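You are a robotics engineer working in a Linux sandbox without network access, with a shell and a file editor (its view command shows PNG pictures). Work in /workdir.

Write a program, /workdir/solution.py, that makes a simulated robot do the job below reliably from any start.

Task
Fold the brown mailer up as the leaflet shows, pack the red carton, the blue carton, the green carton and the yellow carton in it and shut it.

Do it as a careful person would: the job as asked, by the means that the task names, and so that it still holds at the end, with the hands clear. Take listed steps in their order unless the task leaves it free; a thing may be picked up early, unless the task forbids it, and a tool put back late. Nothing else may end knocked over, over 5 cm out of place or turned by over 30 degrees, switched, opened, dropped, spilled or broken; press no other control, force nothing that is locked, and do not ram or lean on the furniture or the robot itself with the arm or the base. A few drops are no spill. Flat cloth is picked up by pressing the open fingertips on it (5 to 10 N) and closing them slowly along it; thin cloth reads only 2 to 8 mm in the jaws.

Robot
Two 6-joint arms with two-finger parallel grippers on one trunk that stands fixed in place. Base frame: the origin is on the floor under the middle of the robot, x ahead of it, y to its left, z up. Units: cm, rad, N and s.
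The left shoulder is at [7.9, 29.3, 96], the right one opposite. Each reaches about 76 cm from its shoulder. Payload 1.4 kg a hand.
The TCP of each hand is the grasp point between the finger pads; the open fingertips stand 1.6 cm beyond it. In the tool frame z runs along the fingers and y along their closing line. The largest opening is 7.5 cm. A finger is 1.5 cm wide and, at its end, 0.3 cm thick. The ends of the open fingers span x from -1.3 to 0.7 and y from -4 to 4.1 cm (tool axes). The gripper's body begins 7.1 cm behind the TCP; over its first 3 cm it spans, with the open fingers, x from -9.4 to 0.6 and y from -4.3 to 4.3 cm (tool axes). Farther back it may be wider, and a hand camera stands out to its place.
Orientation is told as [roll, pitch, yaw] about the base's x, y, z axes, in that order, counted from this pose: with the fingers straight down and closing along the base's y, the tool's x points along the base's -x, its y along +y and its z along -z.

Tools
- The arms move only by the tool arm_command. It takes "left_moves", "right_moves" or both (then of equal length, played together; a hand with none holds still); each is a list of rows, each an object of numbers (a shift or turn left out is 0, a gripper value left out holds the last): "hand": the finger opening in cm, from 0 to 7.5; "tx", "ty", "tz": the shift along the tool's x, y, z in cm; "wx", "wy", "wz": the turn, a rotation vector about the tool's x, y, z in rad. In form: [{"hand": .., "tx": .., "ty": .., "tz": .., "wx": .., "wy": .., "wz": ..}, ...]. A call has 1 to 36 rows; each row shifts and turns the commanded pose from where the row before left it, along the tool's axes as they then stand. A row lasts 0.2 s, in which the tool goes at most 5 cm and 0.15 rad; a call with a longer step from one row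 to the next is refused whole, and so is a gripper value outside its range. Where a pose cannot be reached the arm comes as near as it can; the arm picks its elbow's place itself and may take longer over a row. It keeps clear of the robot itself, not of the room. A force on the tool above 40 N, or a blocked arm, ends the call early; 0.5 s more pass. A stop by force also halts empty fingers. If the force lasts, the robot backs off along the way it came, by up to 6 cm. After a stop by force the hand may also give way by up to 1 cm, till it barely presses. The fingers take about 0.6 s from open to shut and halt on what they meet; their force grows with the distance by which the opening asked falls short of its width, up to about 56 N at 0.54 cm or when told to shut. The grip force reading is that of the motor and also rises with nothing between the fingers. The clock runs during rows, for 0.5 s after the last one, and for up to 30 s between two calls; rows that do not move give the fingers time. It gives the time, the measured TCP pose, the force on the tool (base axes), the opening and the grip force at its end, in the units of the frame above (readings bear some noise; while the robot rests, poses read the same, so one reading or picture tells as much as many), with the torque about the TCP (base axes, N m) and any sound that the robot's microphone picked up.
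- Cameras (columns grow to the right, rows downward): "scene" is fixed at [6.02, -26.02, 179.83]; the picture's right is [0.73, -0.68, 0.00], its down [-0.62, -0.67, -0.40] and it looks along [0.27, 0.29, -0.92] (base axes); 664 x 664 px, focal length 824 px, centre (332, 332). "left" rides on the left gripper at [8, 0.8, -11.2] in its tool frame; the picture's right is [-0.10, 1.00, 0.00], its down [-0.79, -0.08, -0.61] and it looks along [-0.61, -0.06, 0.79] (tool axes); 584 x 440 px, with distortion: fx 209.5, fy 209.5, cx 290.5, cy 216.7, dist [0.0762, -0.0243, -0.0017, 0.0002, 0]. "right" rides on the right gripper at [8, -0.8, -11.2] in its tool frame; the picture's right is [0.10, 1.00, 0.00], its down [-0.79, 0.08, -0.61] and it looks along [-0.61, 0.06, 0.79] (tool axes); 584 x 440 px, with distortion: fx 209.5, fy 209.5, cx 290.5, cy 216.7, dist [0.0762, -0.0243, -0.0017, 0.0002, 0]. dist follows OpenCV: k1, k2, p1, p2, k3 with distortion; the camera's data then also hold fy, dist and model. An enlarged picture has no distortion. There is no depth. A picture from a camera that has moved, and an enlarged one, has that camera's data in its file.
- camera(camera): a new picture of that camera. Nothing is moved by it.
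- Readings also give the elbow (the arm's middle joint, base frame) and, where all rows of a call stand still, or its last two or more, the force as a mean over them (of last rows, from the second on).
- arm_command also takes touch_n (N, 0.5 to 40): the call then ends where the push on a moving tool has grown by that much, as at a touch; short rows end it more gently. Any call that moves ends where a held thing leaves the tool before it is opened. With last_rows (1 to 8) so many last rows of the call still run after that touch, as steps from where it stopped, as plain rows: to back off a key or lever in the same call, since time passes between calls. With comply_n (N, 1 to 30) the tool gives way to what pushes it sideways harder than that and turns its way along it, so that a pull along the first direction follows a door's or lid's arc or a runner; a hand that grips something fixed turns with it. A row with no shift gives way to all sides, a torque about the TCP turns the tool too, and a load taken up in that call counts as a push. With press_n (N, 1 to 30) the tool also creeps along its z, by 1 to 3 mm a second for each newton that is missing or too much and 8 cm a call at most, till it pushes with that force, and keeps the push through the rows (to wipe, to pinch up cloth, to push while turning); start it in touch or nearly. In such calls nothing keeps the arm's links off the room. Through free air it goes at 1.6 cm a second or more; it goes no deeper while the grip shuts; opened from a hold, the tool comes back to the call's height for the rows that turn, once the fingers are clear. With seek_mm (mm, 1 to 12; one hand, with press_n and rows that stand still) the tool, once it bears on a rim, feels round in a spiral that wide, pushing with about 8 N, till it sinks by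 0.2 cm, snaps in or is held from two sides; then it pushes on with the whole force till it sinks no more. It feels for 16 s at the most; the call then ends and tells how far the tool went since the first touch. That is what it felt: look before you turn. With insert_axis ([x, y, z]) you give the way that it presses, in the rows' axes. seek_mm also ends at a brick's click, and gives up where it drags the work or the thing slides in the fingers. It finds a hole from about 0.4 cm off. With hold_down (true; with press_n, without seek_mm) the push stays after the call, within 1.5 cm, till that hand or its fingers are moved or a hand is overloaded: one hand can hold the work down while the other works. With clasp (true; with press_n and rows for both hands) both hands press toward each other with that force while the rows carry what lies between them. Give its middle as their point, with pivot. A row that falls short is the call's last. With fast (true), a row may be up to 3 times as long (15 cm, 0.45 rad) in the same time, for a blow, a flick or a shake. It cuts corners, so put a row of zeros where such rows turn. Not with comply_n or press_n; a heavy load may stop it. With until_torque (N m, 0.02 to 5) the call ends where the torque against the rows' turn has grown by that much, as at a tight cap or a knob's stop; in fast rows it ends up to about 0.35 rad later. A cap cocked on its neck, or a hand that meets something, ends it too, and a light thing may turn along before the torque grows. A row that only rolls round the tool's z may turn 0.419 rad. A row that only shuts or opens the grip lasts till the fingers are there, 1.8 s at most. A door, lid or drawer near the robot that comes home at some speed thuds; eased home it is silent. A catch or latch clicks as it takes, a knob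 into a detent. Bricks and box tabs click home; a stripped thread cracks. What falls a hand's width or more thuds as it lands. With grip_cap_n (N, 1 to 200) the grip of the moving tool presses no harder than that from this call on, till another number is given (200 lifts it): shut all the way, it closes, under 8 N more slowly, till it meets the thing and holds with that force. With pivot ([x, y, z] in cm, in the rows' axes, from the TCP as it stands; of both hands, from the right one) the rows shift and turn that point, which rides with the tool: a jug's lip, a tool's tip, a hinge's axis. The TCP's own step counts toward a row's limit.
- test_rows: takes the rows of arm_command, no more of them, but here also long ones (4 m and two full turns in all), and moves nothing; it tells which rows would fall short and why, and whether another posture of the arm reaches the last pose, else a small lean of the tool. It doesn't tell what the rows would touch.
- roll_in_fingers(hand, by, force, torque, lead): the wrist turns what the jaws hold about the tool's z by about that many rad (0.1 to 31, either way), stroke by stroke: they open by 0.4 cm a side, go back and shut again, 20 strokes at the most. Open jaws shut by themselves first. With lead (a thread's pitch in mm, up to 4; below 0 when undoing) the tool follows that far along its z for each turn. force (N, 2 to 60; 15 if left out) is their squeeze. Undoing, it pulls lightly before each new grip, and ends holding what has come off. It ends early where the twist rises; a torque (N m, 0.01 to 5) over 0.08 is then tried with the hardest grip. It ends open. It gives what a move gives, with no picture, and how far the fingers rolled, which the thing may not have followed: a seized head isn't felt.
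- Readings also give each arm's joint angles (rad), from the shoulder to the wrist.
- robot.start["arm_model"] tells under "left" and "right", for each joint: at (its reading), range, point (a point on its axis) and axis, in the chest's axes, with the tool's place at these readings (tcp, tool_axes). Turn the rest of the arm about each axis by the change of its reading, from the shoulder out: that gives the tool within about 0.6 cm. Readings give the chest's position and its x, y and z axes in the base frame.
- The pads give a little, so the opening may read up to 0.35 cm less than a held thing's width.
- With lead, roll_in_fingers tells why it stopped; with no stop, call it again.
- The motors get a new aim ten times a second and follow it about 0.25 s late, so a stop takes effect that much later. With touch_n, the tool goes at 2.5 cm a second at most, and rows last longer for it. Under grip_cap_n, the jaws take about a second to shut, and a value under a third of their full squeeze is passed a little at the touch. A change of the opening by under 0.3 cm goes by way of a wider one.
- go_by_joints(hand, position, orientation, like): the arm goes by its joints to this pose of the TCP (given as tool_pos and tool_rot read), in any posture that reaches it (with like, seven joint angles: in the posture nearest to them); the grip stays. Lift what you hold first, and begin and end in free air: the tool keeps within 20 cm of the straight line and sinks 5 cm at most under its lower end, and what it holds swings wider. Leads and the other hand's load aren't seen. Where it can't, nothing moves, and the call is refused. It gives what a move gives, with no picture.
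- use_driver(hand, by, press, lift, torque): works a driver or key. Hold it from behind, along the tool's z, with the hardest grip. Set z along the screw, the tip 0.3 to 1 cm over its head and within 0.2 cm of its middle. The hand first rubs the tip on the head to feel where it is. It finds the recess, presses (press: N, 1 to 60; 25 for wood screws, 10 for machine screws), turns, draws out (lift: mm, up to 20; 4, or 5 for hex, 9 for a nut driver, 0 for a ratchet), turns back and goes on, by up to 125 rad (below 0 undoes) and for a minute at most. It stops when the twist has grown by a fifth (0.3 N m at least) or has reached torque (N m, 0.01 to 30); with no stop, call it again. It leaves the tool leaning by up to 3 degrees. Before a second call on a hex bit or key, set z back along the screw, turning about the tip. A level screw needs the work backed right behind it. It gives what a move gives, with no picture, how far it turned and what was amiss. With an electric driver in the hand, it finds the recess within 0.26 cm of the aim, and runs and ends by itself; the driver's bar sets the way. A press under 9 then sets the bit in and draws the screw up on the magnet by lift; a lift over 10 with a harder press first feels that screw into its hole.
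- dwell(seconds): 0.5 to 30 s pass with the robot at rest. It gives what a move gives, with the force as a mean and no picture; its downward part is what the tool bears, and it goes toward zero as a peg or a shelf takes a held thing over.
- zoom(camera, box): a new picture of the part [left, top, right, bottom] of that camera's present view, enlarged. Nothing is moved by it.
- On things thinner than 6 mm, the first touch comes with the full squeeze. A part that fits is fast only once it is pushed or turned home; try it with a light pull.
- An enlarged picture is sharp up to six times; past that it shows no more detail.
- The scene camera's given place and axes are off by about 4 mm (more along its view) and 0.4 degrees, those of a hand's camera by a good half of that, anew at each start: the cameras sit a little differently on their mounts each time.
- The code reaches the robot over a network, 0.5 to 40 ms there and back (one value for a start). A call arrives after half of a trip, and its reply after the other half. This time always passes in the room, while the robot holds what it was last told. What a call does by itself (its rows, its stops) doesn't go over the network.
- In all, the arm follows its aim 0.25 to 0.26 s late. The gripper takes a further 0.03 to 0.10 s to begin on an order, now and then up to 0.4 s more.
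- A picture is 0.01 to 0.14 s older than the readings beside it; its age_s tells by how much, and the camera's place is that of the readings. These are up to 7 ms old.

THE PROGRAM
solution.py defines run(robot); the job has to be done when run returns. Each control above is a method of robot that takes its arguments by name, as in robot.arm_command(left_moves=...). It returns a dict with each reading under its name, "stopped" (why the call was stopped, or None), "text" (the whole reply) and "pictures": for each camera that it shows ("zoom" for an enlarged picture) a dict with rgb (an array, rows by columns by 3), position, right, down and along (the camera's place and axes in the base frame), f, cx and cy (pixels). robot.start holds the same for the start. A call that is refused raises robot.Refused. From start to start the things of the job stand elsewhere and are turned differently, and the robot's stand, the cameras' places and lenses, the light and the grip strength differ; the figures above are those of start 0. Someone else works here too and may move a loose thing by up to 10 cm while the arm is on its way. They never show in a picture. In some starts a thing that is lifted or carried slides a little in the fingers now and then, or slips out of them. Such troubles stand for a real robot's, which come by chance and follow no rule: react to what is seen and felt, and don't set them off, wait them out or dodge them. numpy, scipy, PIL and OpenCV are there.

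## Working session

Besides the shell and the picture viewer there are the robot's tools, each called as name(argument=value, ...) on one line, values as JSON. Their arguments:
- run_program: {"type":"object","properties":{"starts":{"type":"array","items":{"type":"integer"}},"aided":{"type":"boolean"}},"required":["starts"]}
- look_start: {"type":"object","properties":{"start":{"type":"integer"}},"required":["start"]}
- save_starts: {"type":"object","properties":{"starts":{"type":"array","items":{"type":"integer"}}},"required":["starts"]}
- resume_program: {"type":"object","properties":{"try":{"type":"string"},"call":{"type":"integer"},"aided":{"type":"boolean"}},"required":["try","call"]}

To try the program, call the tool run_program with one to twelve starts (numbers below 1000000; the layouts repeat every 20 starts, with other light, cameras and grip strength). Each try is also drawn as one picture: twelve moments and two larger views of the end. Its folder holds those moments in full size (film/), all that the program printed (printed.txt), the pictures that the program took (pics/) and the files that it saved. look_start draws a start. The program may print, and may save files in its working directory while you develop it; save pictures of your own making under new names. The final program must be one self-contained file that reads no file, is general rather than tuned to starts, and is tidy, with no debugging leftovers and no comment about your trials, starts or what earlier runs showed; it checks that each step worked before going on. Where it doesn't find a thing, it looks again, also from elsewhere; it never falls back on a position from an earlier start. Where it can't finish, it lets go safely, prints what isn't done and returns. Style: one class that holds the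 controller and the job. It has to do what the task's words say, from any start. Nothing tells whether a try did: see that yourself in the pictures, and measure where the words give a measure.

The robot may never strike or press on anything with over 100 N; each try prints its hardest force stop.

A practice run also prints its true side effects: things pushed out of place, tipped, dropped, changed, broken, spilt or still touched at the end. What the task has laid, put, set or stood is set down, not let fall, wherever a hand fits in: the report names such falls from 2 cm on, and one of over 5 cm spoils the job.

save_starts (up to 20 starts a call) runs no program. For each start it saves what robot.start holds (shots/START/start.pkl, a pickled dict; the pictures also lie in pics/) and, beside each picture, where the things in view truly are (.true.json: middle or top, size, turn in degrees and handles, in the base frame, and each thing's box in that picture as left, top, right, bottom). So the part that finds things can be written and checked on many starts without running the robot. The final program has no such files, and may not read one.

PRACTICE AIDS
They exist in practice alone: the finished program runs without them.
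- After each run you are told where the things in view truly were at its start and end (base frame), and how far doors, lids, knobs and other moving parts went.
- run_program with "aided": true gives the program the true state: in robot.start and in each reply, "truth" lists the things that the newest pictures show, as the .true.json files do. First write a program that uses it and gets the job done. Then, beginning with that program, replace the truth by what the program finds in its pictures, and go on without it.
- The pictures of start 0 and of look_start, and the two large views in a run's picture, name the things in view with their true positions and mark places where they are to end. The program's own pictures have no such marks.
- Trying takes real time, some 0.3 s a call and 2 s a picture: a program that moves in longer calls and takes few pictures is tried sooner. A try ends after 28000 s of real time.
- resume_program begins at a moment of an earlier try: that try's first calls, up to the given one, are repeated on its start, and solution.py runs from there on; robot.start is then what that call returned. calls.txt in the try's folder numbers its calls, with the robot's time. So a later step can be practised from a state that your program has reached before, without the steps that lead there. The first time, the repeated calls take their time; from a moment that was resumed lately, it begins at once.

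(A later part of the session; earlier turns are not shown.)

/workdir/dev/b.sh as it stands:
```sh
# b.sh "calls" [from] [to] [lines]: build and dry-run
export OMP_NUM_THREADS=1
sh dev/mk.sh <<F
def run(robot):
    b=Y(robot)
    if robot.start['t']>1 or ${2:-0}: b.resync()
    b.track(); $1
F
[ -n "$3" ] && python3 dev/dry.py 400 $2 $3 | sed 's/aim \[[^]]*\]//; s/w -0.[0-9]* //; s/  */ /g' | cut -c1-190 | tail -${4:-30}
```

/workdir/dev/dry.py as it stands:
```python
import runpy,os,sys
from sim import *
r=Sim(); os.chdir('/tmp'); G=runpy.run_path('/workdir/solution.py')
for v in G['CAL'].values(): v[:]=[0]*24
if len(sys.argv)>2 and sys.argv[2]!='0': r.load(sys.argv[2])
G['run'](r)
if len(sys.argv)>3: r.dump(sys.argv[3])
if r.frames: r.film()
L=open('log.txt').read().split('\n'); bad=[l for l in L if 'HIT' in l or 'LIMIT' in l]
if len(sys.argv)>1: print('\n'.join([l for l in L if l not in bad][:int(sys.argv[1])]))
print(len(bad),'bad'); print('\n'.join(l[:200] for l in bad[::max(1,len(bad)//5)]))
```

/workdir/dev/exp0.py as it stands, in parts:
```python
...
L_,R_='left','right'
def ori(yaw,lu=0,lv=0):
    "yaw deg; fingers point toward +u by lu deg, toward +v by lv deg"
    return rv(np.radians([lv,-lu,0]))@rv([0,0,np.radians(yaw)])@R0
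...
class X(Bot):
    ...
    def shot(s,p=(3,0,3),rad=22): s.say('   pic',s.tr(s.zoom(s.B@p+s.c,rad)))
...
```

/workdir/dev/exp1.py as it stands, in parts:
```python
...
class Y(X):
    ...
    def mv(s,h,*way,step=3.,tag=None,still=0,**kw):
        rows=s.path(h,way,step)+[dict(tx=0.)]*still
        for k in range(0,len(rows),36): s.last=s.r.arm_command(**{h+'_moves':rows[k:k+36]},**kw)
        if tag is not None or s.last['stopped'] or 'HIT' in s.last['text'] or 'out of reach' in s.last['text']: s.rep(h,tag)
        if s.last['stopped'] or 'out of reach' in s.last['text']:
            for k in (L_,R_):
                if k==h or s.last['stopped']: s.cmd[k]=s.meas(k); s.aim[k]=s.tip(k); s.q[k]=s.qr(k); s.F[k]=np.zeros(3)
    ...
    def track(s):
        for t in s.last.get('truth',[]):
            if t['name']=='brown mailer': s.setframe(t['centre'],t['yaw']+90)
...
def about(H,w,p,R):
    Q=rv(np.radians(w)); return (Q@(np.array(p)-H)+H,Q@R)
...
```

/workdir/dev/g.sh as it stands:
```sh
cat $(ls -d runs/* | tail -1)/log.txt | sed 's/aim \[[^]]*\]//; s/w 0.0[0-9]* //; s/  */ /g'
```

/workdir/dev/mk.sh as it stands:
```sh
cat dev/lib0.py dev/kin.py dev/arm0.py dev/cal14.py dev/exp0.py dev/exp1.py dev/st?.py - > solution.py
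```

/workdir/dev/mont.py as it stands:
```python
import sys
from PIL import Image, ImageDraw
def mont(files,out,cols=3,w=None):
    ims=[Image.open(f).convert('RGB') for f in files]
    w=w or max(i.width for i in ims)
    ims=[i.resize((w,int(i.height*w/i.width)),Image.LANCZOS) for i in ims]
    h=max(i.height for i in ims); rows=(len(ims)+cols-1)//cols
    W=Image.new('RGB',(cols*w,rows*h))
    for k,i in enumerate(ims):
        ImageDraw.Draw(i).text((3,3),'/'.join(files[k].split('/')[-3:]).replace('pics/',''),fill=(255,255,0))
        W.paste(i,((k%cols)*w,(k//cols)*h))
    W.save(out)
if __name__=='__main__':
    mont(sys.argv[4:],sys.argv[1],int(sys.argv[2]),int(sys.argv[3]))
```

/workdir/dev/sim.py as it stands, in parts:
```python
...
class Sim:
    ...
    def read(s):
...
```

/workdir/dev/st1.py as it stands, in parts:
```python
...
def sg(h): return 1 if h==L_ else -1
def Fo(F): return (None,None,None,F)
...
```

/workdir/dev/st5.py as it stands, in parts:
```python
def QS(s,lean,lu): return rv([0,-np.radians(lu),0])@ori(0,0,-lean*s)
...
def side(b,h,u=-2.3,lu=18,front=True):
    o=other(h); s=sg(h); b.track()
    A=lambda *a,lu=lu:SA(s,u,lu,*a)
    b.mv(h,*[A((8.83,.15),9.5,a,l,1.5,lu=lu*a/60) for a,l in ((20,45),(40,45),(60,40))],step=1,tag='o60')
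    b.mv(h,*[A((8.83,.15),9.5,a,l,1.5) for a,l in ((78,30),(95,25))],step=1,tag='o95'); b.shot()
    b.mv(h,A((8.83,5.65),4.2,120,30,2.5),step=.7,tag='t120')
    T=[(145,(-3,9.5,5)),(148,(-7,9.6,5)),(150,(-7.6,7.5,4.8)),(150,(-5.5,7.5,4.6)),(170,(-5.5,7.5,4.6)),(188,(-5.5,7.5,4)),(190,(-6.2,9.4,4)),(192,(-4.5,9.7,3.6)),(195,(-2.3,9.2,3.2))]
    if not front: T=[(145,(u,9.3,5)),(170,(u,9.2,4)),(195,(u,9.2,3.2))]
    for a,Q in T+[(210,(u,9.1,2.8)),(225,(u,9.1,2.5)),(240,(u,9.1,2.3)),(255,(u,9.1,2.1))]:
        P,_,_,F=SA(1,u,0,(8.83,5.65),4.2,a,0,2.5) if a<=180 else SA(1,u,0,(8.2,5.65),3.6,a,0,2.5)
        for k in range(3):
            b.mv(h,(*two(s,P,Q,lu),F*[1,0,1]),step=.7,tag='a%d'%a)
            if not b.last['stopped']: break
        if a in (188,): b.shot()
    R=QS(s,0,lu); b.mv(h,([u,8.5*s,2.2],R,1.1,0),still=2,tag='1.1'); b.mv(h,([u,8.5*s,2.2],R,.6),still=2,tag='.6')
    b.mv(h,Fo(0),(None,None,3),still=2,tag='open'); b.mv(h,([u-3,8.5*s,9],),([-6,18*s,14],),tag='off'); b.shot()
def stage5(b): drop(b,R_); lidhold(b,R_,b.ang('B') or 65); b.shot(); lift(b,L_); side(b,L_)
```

```bash
cd /workdir
python3 - <<'E'
s=open('dev/st5.py').read()
i=s.index("    R=QS(s,0,lu); b.mv"); j=s.index("def stage5")
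s=s[:i]+'''    R=QS(s,0,lu); b.mv(h,([u,8.5*s,1.6],R,0,0),step=.3,still=3,grip_cap_n=12,tag='shut')
    for f in (12,22,30):
        b.mv(h,([u,8.5*s,1.6],R,0,[0,0,-f]),still=3,tag='down%d'%f)
        if 'click' in b.last['text']: break
    b.mv(h,Fo(0),(None,None,3),still=2,tag='open',grip_cap_n=200); b.mv(h,([u-3,8.5*s,9],),([-6,18*s,14],),tag='off'); b.shot()
'''+s[j:]
open('dev/st5.py','w').write(s)
E
cat >> dev/st6.py <<'E'
def wallhold(b,h,u=-2,lean=35):
    s=sg(h); b.track(); b.mv(h,([u,8.5*s,2.5],QS(s,0,lean),3)); b.mv(h,(None,None,0),still=3,grip_cap_n=200,tag='wallhold')
def stage6(b):
    wallhold(b,L_); b.mv(R_,([-6,-12,12],ori(45,0,30),0),([-2,-24,9],QS(-1,45,0)))
    b.track(); G,OG=b.aim[L_]; b.mv(L_,about([0,8.83,0],[-5,0,0],G+[0,0,.3],OG),step=1,tag='lifted')
    b.mv(R_,([-2,-22.5,.5],),([-2,-18.5,.5],),step=1.5); b.mv(L_,(G,OG),Fo([0,0,-8]),step=1,tag='down'); side(b,R_,front=False)
E
sh dev/b.sh "stage6(b)"; tail -1 runs/031*/calls.txt
```

```text
148 284.4 s zoom
```

resume_program(try="031_start14", call=148, aided=true)

```text
start 14: the program ran to its end; ended at 322 s after 26 calls; force stops 0; side effects: mailer left side is still touched; mailer left inner is still touched; picture: runs/032_start14/film.png
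truly, at the start (base frame, cm): brown mailer middle [33.5, 0.3, 74.1], turned -83.0 degrees; red carton middle [50.5, 20.3, 75.0], turned -134.0 degrees; brown mailer inside top [33.9, 0.3, 74.3], turned -83.0 degrees; blue carton middle [49.8, -21.6, 75.0], turned 89.0 degrees; green carton middle [58.0, 20.4, 75.0], turned 83.0 degrees; yellow carton middle [55.6, -16.1, 75.0], turned -110.0 degrees; brown mailer right inner wall middle [35.6, -17.3, 74.1], turned to -0.0 degrees (shut 90.0, open 0.0); brown mailer left inner wall middle [31.3, 17.8, 74.1], turned to -0.0 degrees (shut 90.0, open 0.0); brown mailer right wall top middle [35.3, -14.3, 74.1], turned to -0.0 degrees (shut 90.0, open 0.0); brown mailer right front ear middle [27.1, -11.3, 74.1], turned to -0.0 degrees (shut 90.0, open 0.0); brown mailer left wall top middle [31.7, 14.8, 74.1], turned to -0.0 degrees (shut 90.0, open 0.0); brown mailer right outer wall middle [34.9, -11.3, 74.1], turned to -0.0 degrees (shut 90.0, open 0.0)
truly, at the end (base frame, cm): brown mailer middle [35.3, 0.3, 74.1], turned -90.0 degrees; red carton middle [50.9, 20.4, 75.0], turned -131.0 degrees; brown mailer inside top [35.7, 0.3, 74.3], turned -90.0 degrees; blue carton middle [50.5, -21.6, 75.0], turned 76.0 degrees; green carton middle [58.0, 20.4, 75.0], turned 83.0 degrees; yellow carton middle [55.6, -16.1, 75.0], turned -110.0 degrees; brown mailer left front ear middle [32.3, 8.8, 76.8], turned to 89.5 degrees (shut 90.0, open 0.0); brown mailer left inner wall middle [35.2, 8.4, 77.1], turned to 99.1 degrees (shut 90.0, open 0.0); brown mailer left outer wall middle [35.2, 9.1, 76.9], turned to 90.0 degrees (shut 90.0, open 0.0); brown mailer left wall top middle [35.2, 8.7, 79.7], turned to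 81.3 degrees (shut 90.0, open 0.0); brown mailer left back ear middle [38.4, 8.8, 77.0], turned to 89.5 degrees (shut 90.0, open 0.0); brown mailer front wall middle [30.1, 0.2, 76.9], turned to 89.7 degrees (shut 90.0, open 0.0); brown mailer left lid wing middle [41.6, 10.0, 84.6], turned to 0.0 degrees (shut 90.0, open 0.0); brown mailer back wall middle [40.7, 0.3, 76.9], turned to 83.5 degrees (shut 90.0, open 0.0); brown mailer lid middle [41.7, 0.3, 84.6], turned to -1.0 degrees (shut 90.0, open 0.0); brown mailer right wall top middle [35.3, -8.3, 79.7], turned to 77.7 degrees (shut 90.0, open 0.0)
truly, parts that move: brown mailer right inner wall turns from 90 (shut) to 0 (open) degrees: -0 at the start, -0 to 101.5 on the way, 101.5 at the end; brown mailer left inner wall turns from 90 (shut) to 0 (open) degrees: -0 at the start, -0 to 112.5 on the way, 99.1 at the end; brown mailer right wall top turns from 90 (shut) to 0 (open) degrees: -0 at the start, -0.1 to 90 on the way, 77.7 at the end; brown mailer right front ear turns from 90 (shut) to 0 (open) degrees: -0 at the start, -0 to 90 on the way, 89.4 at the end; brown mailer left wall top turns from 90 (shut) to 0 (open) degrees: -0 at the start, -0 to 83.6 on the way, 81.3 at the end; brown mailer right outer wall turns from 90 (shut) to 0 (open) degrees: -0 at the start, -0 to 90.5 on the way, 89.6 at the end; brown mailer left front ear turns from 90 (shut) to 0 (open) degrees: 89.8 at the start, 89.4 to 90.1 on the way, 89.5 at the end; brown mailer left outer wall turns from 90 (shut) to 0 (open) degrees: 90.4 at the start, 89.5 to 90.4 on the way, 90 at the end
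```

```bash
cd /workdir; sh dev/g.sh | sed 's/the commanded pose is now the measured one//; s/ L[fbiot]e*=[0-9]*//g' | cut -c1-230; python3 dev/mont.py dev/m.png 3 500 $(ls $(ls -d runs/* | tail -1)/pics/*zoom.png | grep -v /000_ | tail -5)
```

```text
wallhold 288.6 l at [-2.15 8.74 2.27] F [ 2.4 -1.5 0.3] w 0.87 box[35.7 0.1 0.2] 1/0 Rbe=69 Rfe=81 B~92 Lid=-3 B=83 F=90
lifted 292.9 l at [-1.22 9.38 2.49] F [ 1.7 -3.7 -2.6] w 0.87 box[35.4 0.4 0.9] 1/3 F=90 B=83 B~86
down 296.4 l at [-1.38 8.89 2.12] F [1.3 1.8 2.1] w 0.86 box[35.5 0.3 0.2] 1/0 Ri=3 Rt=4 Ro=7 F=90 B=83
o60 299.2 r at [ -2.71 -13.52 8.42] F [ 3.8 -2.3 -2.8] box[35.3 0.4 0.2] 0/0 Ri=7 Rt=10 Ro=54 Rfe=86 F=89
o95 300.9 r at [-2.39 -7.83 10. ] F [-3.4 -2.7 0.6] box[35.3 0.4 0.1] 0/0 Ri=6 Rt=9 Rfe=89 Ro=89 F=89
 pic box[35.3 0.4 0.1] 0/0 Ri=6 Rt=9 Rfe=89 Ro=89 F=89
t120 301.9 r at [-2.61 -7.45 9.31] F [-0.2 -0.7 2.6] box[35.3 0.4 0.2] 0/0 Ri=9 Rt=13 Rfe=90 Ro=90 F=89
a145 303.5 r at [-3.2 -7.81 6.03] F [-1.7 -1.2 4.1] w 4.92 box[35.3 0.4 0.1] 0/0 Rt=49 Ri=11 Rfe=90 Ro=90 Rbe=90 F=89
a170 304.6 r at [-2.37 -6.81 5.53] F [-1.9 -0.5 3.3] w 5.3 box[35.3 0.4 0.1] 0/0 Rt=65 Ri=11 Rfe=89 Ro=90 Rbe=89 F=89
a195 305.6 r at [-2.27 -6.73 4.27] F [-1.3 -1.8 2.6] w 4.98 box[35.3 0.4 0.1] 0/0 Rt=86 Ri=13 Rfe=89 Ro=90 Rbe=89 F=89
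a210 306.3 r at [-2.23 -6.83 3.6 ] F [-1.7 -1.6 2.3] w 4.39 box[35.3 0.4 0.1] 0/0 Rt=88 Rfe=89 Ri=25 Ro=90 Rbe=89 F=89
a225 307.7 r at [-2.2 -7.04 3.1 ] F [-2.2 -2.6 2.6] w 3.82 box[35.3 0.4 0.1] 0/0 Rfe=89 Rt=89 Ri=39 Ro=90 Rbe=89 F=89
a240 309.2 r at [-2.12 -7.47 2.56] F [-2.4 -2.2 1.5] w 2.88 box[35.3 0.4 0.1] 0/0 Rfe=89 Ri=58 Rt=89 Ro=89 Rbe=89 F=89
a255 310.0 r at [-2.17 -7.83 2.4 ] F [-2.4 -3.4 7.5] w 1.93 box[35.3 0.4 0.1] 0/0 Rfe=89 Ri=72 Ro=89 Rt=89 Rbe=89 F=89
shut 311.7 r at [-2.18 -7.91 2.1 ] F [-0.4 -0.3 16.5] w 1.94 box[35.2 0.4 0.1] 0/0 Rfe=89 Ri=72 Ro=89 Rt=90 Rbe=89 F=89
down12 313.5 r at [-2.27 -8.12 1.92] F [-2.4 -0.7 25.5] w 1.95 box[35.2 0.4 0.1] 0/0 Rfe=89 Ri=72 Ro=89 Rt=89 Rbe=89 F=89
down22 315.2 r at [-2.6 -8.33 1.56] F [-1.7 -1.3 26. ] w 1.96 box[35.2 0.4 0.1] 0/0 Rfe=89 Ri=72 Ro=89 Rt=89 Rbe=89 F=89
down30 316.8 r at [-2.57 -8.36 1.15] F [ 1.3 2.3 21.4] w 2.16 box[35.2 0.4 0.1] 0/0 Rfe=89 Ri=73 Ro=88 Rt=89 Rbe=89 F=89
open 319.9 r at [-2.29 -8.57 1.52] F [ 2.1 1.6 -0.8] w 2.94 box[35.3 0.3 0.1] 0/0 Rfe=89 Ro=89 Ri=101 Rt=77 Rbe=89 F=89
off 321.9 r at [ -5.52 -18.1 14.1 ] F [1.9 0.6 0. ] w 2.94 box[35.3 0.3 0.1] 0/0 F=89 B=83 B~86 Rt=77
 pic box[35.3 0.3 0.1] 0/0 F=89 B=83 B~86 Rt=77
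```

```bash
cd /workdir; ls dev; wc -l dev/*.py; cat dev/b.sh dev/g.sh
```

```text
a1.py
a2.py
a3.py
a4.py
a5.py
a6.py
a7.py
all0.png
all1.png
arm0.py
b.sh
cal14.pkl
cal14.py
cal9.pkl
d.sh
dry.py
exp0.py
exp1.py
g.sh
geo0.py
hinge.py
kin.py
l.sh
lib0.py
m.png
m2.png
mk.sh
model.py
mont.py
old_side.py
plan.py
rect.png
rect_raw.png
s.png
sim.py
st1.py
st2.py
st3.py
st4.py
st5.py
st6.py
vis0.py
  131 dev/a1.py
  148 dev/a2.py
   89 dev/a3.py
  133 dev/a4.py
   15 dev/a5.py
   15 dev/a6.py
   71 dev/a7.py
   11 dev/arm0.py
    4 dev/cal14.py
   11 dev/dry.py
   49 dev/exp0.py
   65 dev/exp1.py
   33 dev/geo0.py
    6 dev/hinge.py
   33 dev/kin.py
   40 dev/lib0.py
   65 dev/model.py
   14 dev/mont.py
   24 dev/old_side.py
   33 dev/plan.py
   52 dev/sim.py
   31 dev/st1.py
   14 dev/st2.py
   21 dev/st3.py
   19 dev/st4.py
   38 dev/st5.py
   28 dev/st6.py
   55 dev/vis0.py
 1248 total
# b.sh "calls" [from] [to] [lines]: build and dry-run
export OMP_NUM_THREADS=1
sh dev/mk.sh <<F
def run(robot):
    b=Y(robot)
    if robot.start['t']>1 or ${2:-0}: b.resync()
    b.track(); $1
F
[ -n "$3" ] && python3 dev/dry.py 400 $2 $3 | sed 's/aim \[[^]]*\]//; s/w -0.[0-9]* //; s/  */ /g' | cut -c1-190 | tail -${4:-30}
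cat $(ls -d runs/* | tail -1)/log.txt | sed 's/aim \[[^]]*\]//; s/w 0.0[0-9]* //; s/  */ /g'
```

```bash
cd /workdir/dev; cat lib0.py kin.py arm0.py cal14.py exp0.py exp1.py
```

```text
import pickle, time, numpy as np, cv2
from scipy.spatial.transform import Rotation as Rot
R0=np.diag([-1.,1,-1])
def rpy(r): return Rot.from_euler('xyz',r).as_matrix()@R0
def rv(v): return Rot.from_rotvec(v).as_matrix()
def logr(R): return Rot.from_matrix(R).as_rotvec()
class Bot:
    def __init__(s,robot):
        s.r=robot; s.last=robot.start; s.log=open('log.txt','w'); s.rec=[]
        s.cmd={h:s.meas(h) for h in ('left','right')}
    def say(s,*a):
        print(*a,file=s.log,flush=True)
    def meas(s,h): return np.array(s.last[h+'_tool_pos'],float),rpy(s.last[h+'_tool_rot'])
    def rows(s,h,p,R,step=4.,n=None):
        p0,Ra=s.cmd[h]; w=logr(Ra.T@R)
        n=n or int(max(1,np.ceil(np.linalg.norm(p-p0)/step),np.ceil(np.linalg.norm(w)/.14)))
        out=[]
        for k in range(n):
            t=(Ra@rv(w*k/n)).T@(p-p0)/n
            out.append(dict(zip(('tx','ty','tz','wx','wy','wz'),map(float,[*t,*(w/n)]))))
        s.cmd[h]=(np.array(p,float),R)
        return out
    def go(s,h,p,R=None,hand=None,step=4.,**kw):
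        R=s.cmd[h][1] if R is None else R
        rows=s.rows(h,np.array(p,float),R,step)
        if hand is not None: rows[0]['hand']=hand
        for k in range(0,len(rows),36):
            s.last=s.r.arm_command(**{h+'_moves':rows[k:k+36]},**kw)
        s.note(h)
    def note(s,h):
        m=s.meas(h); c=s.cmd[h]; L=s.last
        s.say('t',L['t'],h,'cmd',c[0].round(2),'err',(m[0]-c[0]).round(2),np.degrees(logr(m[1]@c[1].T)).round(1),'F',L[h+'_contact_force'],'w',L[h+'_gripper_width'],L['stopped'],list(L.get('pictures',{})))
    def keep(s,r,tag=''):
        s.rec.append((tag,{k:v for k,v in s.last.items() if k!='pictures'},r)); return r
    def zoom(s,P,rad,tag=''):
        c=dict(position=[6.02,-26.02,179.83],right=[.73,-.68,0],down=[-.62,-.67,-.4],along=[.27,.29,-.92],f=824,cx=332,cy=332); d=np.array(P)-c['position']; z=d@c['along']
        x=d@c['right']/z*c['f']+c['cx']; y=d@c['down']/z*c['f']+c['cy']; q=min(331,rad/z*c['f'])
        x=np.clip(x,q,664-q); y=np.clip(y,q,664-q)
        return s.keep(s.r.zoom(camera='scene',box=[int(x-q),int(y-q),int(x+q),int(y+q)]),tag)
    def save(s): pickle.dump(s.rec,open('rec.pkl','wb'))
class Chain:
    def __init__(s,m,chest=(0,0,96.)):
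        k=[0,1,3,4,5,6]
        s.q0=np.array(m['at'])[k]; s.lim=np.array(m['range'])[k]
        s.pt=np.array(m['point'])[k]+chest; a=np.array(m['axis'])[k]; s.ax=a/np.linalg.norm(a,axis=1)[:,None]
        s.p=np.array(m['tcp'])+chest; s.R=Rot.from_matrix(np.array(m['tool_axes']).T).as_matrix()
    def fk(s,q,full=False):
        R=np.eye(3); t=np.zeros(3); P=[];A=[]; Q=Rot.from_rotvec(s.ax*(q-s.q0)[:,None]).as_matrix()
        for i in range(6):
            P.append(R@s.pt[i]+t); A.append(R@s.ax[i])
            t=t+R@(s.pt[i]-Q[i]@s.pt[i]); R=R@Q[i]
        if full: return R@s.p+t,R@s.R,np.array(P),np.array(A)
        return R@s.p+t,R@s.R
    def ik(s,p,R,q=None):
        q=(s.q0 if q is None else q).copy()
        for _ in range(60):
            a,B,P,A=s.fk(q,True); e=np.r_[p-a,20*logr(R@B.T)]
            if np.abs(e).max()<1e-3: break
            J=np.r_[np.cross(A,a-P).T,20*A.T]; d=np.linalg.solve(J.T@J+.1*np.eye(6),J.T@e)
            q+=d*min(1,.4/np.abs(d).max())
        return q,(np.minimum(q-s.lim[:,0],s.lim[:,1]-q).min() if np.abs(e).max()<.01 else -9)
    def near(s,p,R,q):
        "tip exactly, orientation as near as the limits allow"
        lo=s.lim[:,0]+[.05,.05,.3,.12,.12,.12]; hi=s.lim[:,1]-[.05,.05,.05,.12,.12,.12]; q=np.clip(q,lo,hi); p=p+R[:,2]*1.6
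        for _ in range(60):
            a,B,P,A=s.fk(q,True); a=a+B[:,2]*1.6; e=np.r_[p-a,2*logr(R@B.T)]; J=np.r_[np.cross(A,a-P).T,2*A.T]; free=np.ones(6)
            for k in range(3):
                d=np.linalg.solve((J*free).T@(J*free)+.02*np.eye(6),(J*free).T@e); out=((q<=lo)&(d<0))|((q>=hi)&(d>0))
                if not out.any(): break
                free[out]=0
            q=np.clip(q+d*min(1,.3/(np.abs(d).max()+1e-12)),lo,hi)
            if np.abs(d).max()<1e-4: break
        return q,np.linalg.norm(e[3:])/2
def grav(p,R,P,A):
    ms=[(1,1.47,(P[1]+P[2])/2),(2,.98,(P[2]+P[3])/2),(3,.47,P[4]),(4,.4,P[5]),(5,.7,p+R@[-4.4,0,-9])]
    return np.array([sum(m*.0981*((c-P[j])[0]*A[j][1]-(c-P[j])[1]*A[j][0]) for k,m,c in ms if k>=j) for j in range(6)])
C0=np.array([35,0,74.])
def truepose(ch,x,q):
    dq=x[:6]+x[12:18]*grav(*ch.fk(q,True)); p,R=ch.fk(q+np.radians(dq)); Rb=rv(np.radians(x[21:24]))
    return Rb@(p-C0)+C0+x[18:21],Rb@R
def readpose(ch,x,p,R,q):
    Rb=rv(np.radians(x[21:24])); q,_=ch.near(Rb.T@(p-C0-x[18:21])+C0,Rb.T@R,q)
    q=q-np.radians(x[:6]+x[12:18]*grav(*ch.fk(q-np.radians(x[:6]),True)))
    return *ch.fk(q),q,(1 if _<.06 else -_)
AM= {'left': {'at': [-0.63303, 0.42743, 0.0, 1.41721, 1.2891, 1.57848, -0.62169], 'range': [[-2.58309, 3.01942], [-1.53589, 2.05949], [0.0, 0.0], [0.03491, 3.05433], [-1.53589, 1.53589], [0.03491, 3.10669], [-2.05949, 2.05949]], 'point': [[6.0, 30.0, -4.09], [7.61, 31.18, 0.0], [7.61, 31.18, 0.0], [16.44, 37.65, 24.03], [36.76, 52.57, 23.18], [39.99, 54.94, 15.81], [36.81, 52.64, 12.25]], 'axis': [[0.0, 0.0, -1.0], [-0.5916, 0.8063, 0.0], [0.0, 0.0, 0.0], [-0.5916, 0.8063, 0.0], [-0.5916, 0.8063, 0.0], [0.8062, 0.5916, 0.0078], [-0.0017, -0.0108, 0.9999]], 'slides': [False, False, False, False, False, False, False], 'tcp':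 [32.44, 52.73, -0.86], 'tool_axes': [[-0.9999, -0.0114, -0.0018], [-0.0114, 0.9999, 0.0108], [0.0017, 0.0108, -0.9999]]}, 'right': {'at': [-0.57037, 0.08168, 0.0, 1.71618, 1.35176, 1.57935, -0.56077], 'range': [[-2.58309, 3.01942], [-1.53589, 2.05949], [0.0, 0.0], [0.03491, 3.05433], [-1.53589, 1.53589], [0.03491, 3.10669], [-2.05949, 2.05949]], 'point': [[6.0, -30.0, -4.09], [7.68, -31.08, 0.0], [7.68, -31.08, 0.0], [9.5, -32.24, 26.31], [30.73, -45.86, 26.64], [34.0, -47.96, 19.21], [30.63, -45.84, 15.71]], 'axis': [[0.0, 0.0, 1.0], [0.5399, 0.8417, 0.0], [0.0, 0.0, 0.0], [0.5399, 0.8417, 0.0], [0.5399, 0.8417, 0.0], [-0.8417, 0.5399, 0.008], [-0.0114, -0.0028, -0.9999]], 'slides': [False, False, False, False, False, False, False], 'tcp': [26.09, -45.83, 2.67], 'tool_axes': [[-0.9999, 0.0096, 0.0113], [0.0095, 1.0, -0.003], [-0.0114, -0.0028, -0.9999]]}}
# [0.085 0.07  0.049 0.055 0.049 0.092]
# [0.09  0.077 0.047 0.055 0.045 0.071]
CAL= {'left': [-0.086, 0.201, 1.096, -0.527, 0.523, -2.629, 0.247, -0.142, -0.201, 0.086, 0.132, 0.057, 0.0, 0.019, -0.102, 0.508, 0.41, 0.0, 0.254, -0.112, 0.218, 0.409, -0.759, -0.071], 'right': [0.544, -0.608, 0.136, -0.954, 1.773, 2.511, -0.212, -0.116, 0.225, 0.039, 0.187, 0.062, 0.0, 0.048, 0.028, 0.582, 0.011, -0.001, 0.036, -0.188, -0.28, -0.766, -0.225, 0.16]}
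np.set_printoptions(suppress=True,linewidth=200,precision=2)
L_,R_='left','right'
def ori(yaw,lu=0,lv=0):
    "yaw deg; fingers point toward +u by lu deg, toward +v by lv deg"
    return rv(np.radians([lv,-lu,0]))@rv([0,0,np.radians(yaw)])@R0
SH={'front wall':'F','back wall':'B','lid':'Lid','tuck flap':'T'}
for s_ in ('left','right'):
    for a_,b_ in (('front ear','fe'),('back ear','be'),('outer wall','o'),('wall top','t'),('inner wall','i'),('lid wing','w')): SH[s_+' '+a_]=s_[0].upper()+b_
class X(Bot):
    def __init__(s,robot):
        super().__init__(robot); s.ch={h:Chain(AM[h]) for h in (L_,R_)}; s.x={h:np.array(CAL[h]) for h in CAL}
        s.c=np.array([33.47,.27,74.]); s.B=rv([0,0,np.radians(7.05)]); s.q={h:s.qr(h) for h in s.ch}; s.aim={h:s.tip(h) for h in s.ch}
    def qr(s,h): return s.ch[h].ik(*s.meas(h),np.array(s.last[h+'_joint angles'])[[0,1,3,4,5,6]])[0]
    def tip(s,h):
        p,R=truepose(s.ch[h],s.x[h],s.qr(h)); return s.B.T@(p+R[:,2]*1.6-s.c),s.B.T@R
    def path(s,h,way,step):
        out=[]; p0,Ra=s.aim[h]
        for w in way:
            p=np.array(w[0],float); R=w[1] if len(w)>1 and w[1] is not None else Ra; g=w[2] if len(w)>2 else None; r=logr(R@Ra.T)
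            n=int(max(1,np.ceil(np.linalg.norm(p-p0)/step),np.ceil(np.linalg.norm(r)/min(.12,step*.12))))
            for k in range(1,n+1): out.append((p0+(p-p0)*k/n,rv(r*k/n)@Ra,g))
            p0,Ra=p,R
        s.aim[h]=(p0,Ra); rows=[]
        for p,R,g in out:
            R=s.B@R; a,A,s.q[h],mg=readpose(s.ch[h],s.x[h],s.B@p+s.c-R[:,2]*1.6,R,s.q[h])
            if mg<.02: s.say('LIMIT',h,p,s.q[h])
            rr=s.rows(h,a,A,4.9)
            if g is not None: rr[0]['hand']=float(g)
            rows+=rr
        return rows
    def mv(s,h,*way,step=3.,tag='',**kw):
        rows=s.path(h,way,step)
        for k in range(0,len(rows),36): s.last=s.r.arm_command(**{h+'_moves':rows[k:k+36]},**kw)
        s.rep(h,tag)
        if s.last['stopped'] or 'out of reach' in s.last['text']:
            for k in (L_,R_):
                if k==h or s.last['stopped']: s.cmd[k]=s.meas(k); s.aim[k]=s.tip(k); s.q[k]=s.qr(k)
    def rep(s,h,tag=''):
        L=s.last; s.say(tag,L['t'],h[0],'aim',s.aim[h][0],'at',s.tip(h)[0],'F',(s.B.T@L[h+'_contact_force']).round(1),'w',L[h+'_gripper_width'],L['stopped'] or '',[l for l in L['text'].split('\n') if 'sound' in l or 'short' in l or 'hear' in l] or '',s.tr(L))
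    def tr(s,L):
        o=''
        for t in L.get('truth',[]):
            if t['name']=='brown mailer': o+='box%s %d/%d'%((s.B.T@(t['centre']-s.c)).round(1),t['yaw']+83,t['tilt'])
            if 'now' in t and abs(t['now'])>.4: o+=' %s=%d'%(SH[t['name'][13:]],t['now'])
        return o
    def shot(s,p=(3,0,3),rad=22): s.say('   pic',s.tr(s.zoom(s.B@p+s.c,rad)))
    def hcam(s,h): s.say('   pic',s.tr(s.keep(s.r.camera(camera=h),h)))
def arc(h0,out,r,a):
    a=np.radians(a); return np.array(h0,float)+r*np.cos(a)*np.array(out)+[0,0,r*np.sin(a)]
KPJ=np.array([250,380,250,12,10,10.])
class Y(X):
    "waypoints (p,R,grip,force)"
    def __init__(s,robot):
        super().__init__(robot); s.F={h:np.zeros(3) for h in s.ch}
    def path(s,h,way,step):
        out=[]; p0,Ra=s.aim[h]; F0=s.F[h]
        for w in way:
            w=list(w)+[None]*4
            p=p0 if w[0] is None else np.array(w[0],float); R=Ra if w[1] is None else w[1]; g=w[2]; F=F0 if w[3] is None else np.array(w[3],float)*np.ones(3); r=logr(R@Ra.T)
            n=int(max(1,np.ceil(np.linalg.norm(p-p0)/step),np.ceil(np.linalg.norm(r)/min(.12,step*.12)),np.ceil(np.linalg.norm(F-F0)/4)))
            for k in range(1,n+1): out.append((p0+(p-p0)*k/n,rv(r*k/n)@Ra,g,F0+(F-F0)*k/n))
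            p0,Ra,F0=p,R,F
        s.aim[h]=(p0,Ra); s.F[h]=F0; rows=[]
        for p,R,g,F in out:
            R=s.B@R; a,A,s.q[h],mg=readpose(s.ch[h],s.x[h],s.B@p+s.c-R[:,2]*1.6,R,s.q[h])
            if mg<.02: s.say('LIMIT',h,p,round(mg*57))
            _,_,P,Ax=s.ch[h].fk(s.q[h],True); a,A=s.ch[h].fk(s.q[h]+np.cross(Ax,a+A[:,2]*1.6-P)@(s.B@F)/100/KPJ)
            rr=s.rows(h,a,A,4.9)
            if g is not None: rr[0]['hand']=float(g)
            rows+=rr
        return rows
    def mv(s,h,*way,step=3.,tag=None,still=0,**kw):
        rows=s.path(h,way,step)+[dict(tx=0.)]*still
        for k in range(0,len(rows),36): s.last=s.r.arm_command(**{h+'_moves':rows[k:k+36]},**kw)
        if tag is not None or s.last['stopped'] or 'HIT' in s.last['text'] or 'out of reach' in s.last['text']: s.rep(h,tag)
        if s.last['stopped'] or 'out of reach' in s.last['text']:
            for k in (L_,R_):
                if k==h or s.last['stopped']: s.cmd[k]=s.meas(k); s.aim[k]=s.tip(k); s.q[k]=s.qr(k); s.F[k]=np.zeros(3)
    def stiff(s,h):
        a,A,P,Ax=s.ch[h].fk(s.q[h],True); J=s.B.T@np.cross(Ax,a+A[:,2]*1.6-P).T; return np.linalg.inv((J/KPJ)@J.T/100+np.eye(3)*.02)
    def push(s,h,*way,fmax=15,step=1.,tag=None,gain=.85):
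        for w in way:
            s.mv(h,w,step=step); F=s.F[h]+gain*s.stiff(h)@(s.aim[h][0]-s.tip(h)[0]); s.F[h]=F*min(1,fmax/np.linalg.norm(F))
        if tag: s.rep(h,tag)
    def both(s,W,step=3.,tag=None,still=0):
        rows={h:s.path(h,W[h],step) for h in W}; n=max(map(len,rows.values()))+still
        for k in range(0,n,36): s.last=s.r.arm_command(**{h+'_moves':(rows[h]+[dict(tx=0.)]*n)[:n][k:k+36] for h in W})
        if tag is not None or s.last['stopped'] or 'HIT' in s.last['text'] or 'out of reach' in s.last['text']: s.rep(list(W)[0],tag)
    def resync(s):
        for h in (L_,R_):
            p,R=s.meas(h); s.last=s.r.go_by_joints(hand=h,position=[float(x) for x in p+[0,0,.3]],orientation=s.last[h+'_tool_rot']); s.cmd[h]=(p+[0,0,.3],R); s.aim[h]=s.tip(h)
    def ang(s,n):
        for t in s.last.get('truth',[]):
            if 'now' in t and SH[t['name'][13:]]==n: return round(float(t['now']),1)
    def force(s,h): return (s.B.T@s.last[h+'_contact_force']).round(1)
    def setframe(s,c,yaw):
        c=np.r_[c[:2],74.]; B=rv([0,0,np.radians(yaw)])
        for h in s.ch: s.aim[h]=(B.T@(s.B@s.aim[h][0]+s.c-c),B.T@s.B@s.aim[h][1]); s.F[h]=B.T@s.B@s.F[h]
        s.c,s.B=c,B
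    def track(s):
        for t in s.last.get('truth',[]):
            if t['name']=='brown mailer': s.setframe(t['centre'],t['yaw']+90)
    def tr(s,L):
        o=''
        for t in L.get('truth',[]):
            if t['name']=='brown mailer': o+='box%s %d/%d'%(np.round(t['centre'],1)-[0,0,74],t['yaw']+90,t['tilt'])
            if t['name']=='brown mailer lid' and 'pivot' in t: d=s.B.T@(t['pivot']-s.c); o+=' B~%d'%np.degrees(np.arctan2(d[2]-.15,d[0]-5.15))
            if 'now' in t and abs(t['now'])>1.5: o+=' %s=%d'%(SH[t['name'][13:]],t['now'])
        return o
def about(H,w,p,R):
    Q=rv(np.radians(w)); return (Q@(np.array(p)-H)+H,Q@R)
def pad(p,O,g,s=1):
    "tip pose that puts the pad of finger s at p"
    return (np.array(p,float)-s*O[:,1]*g/2,O,g)
```

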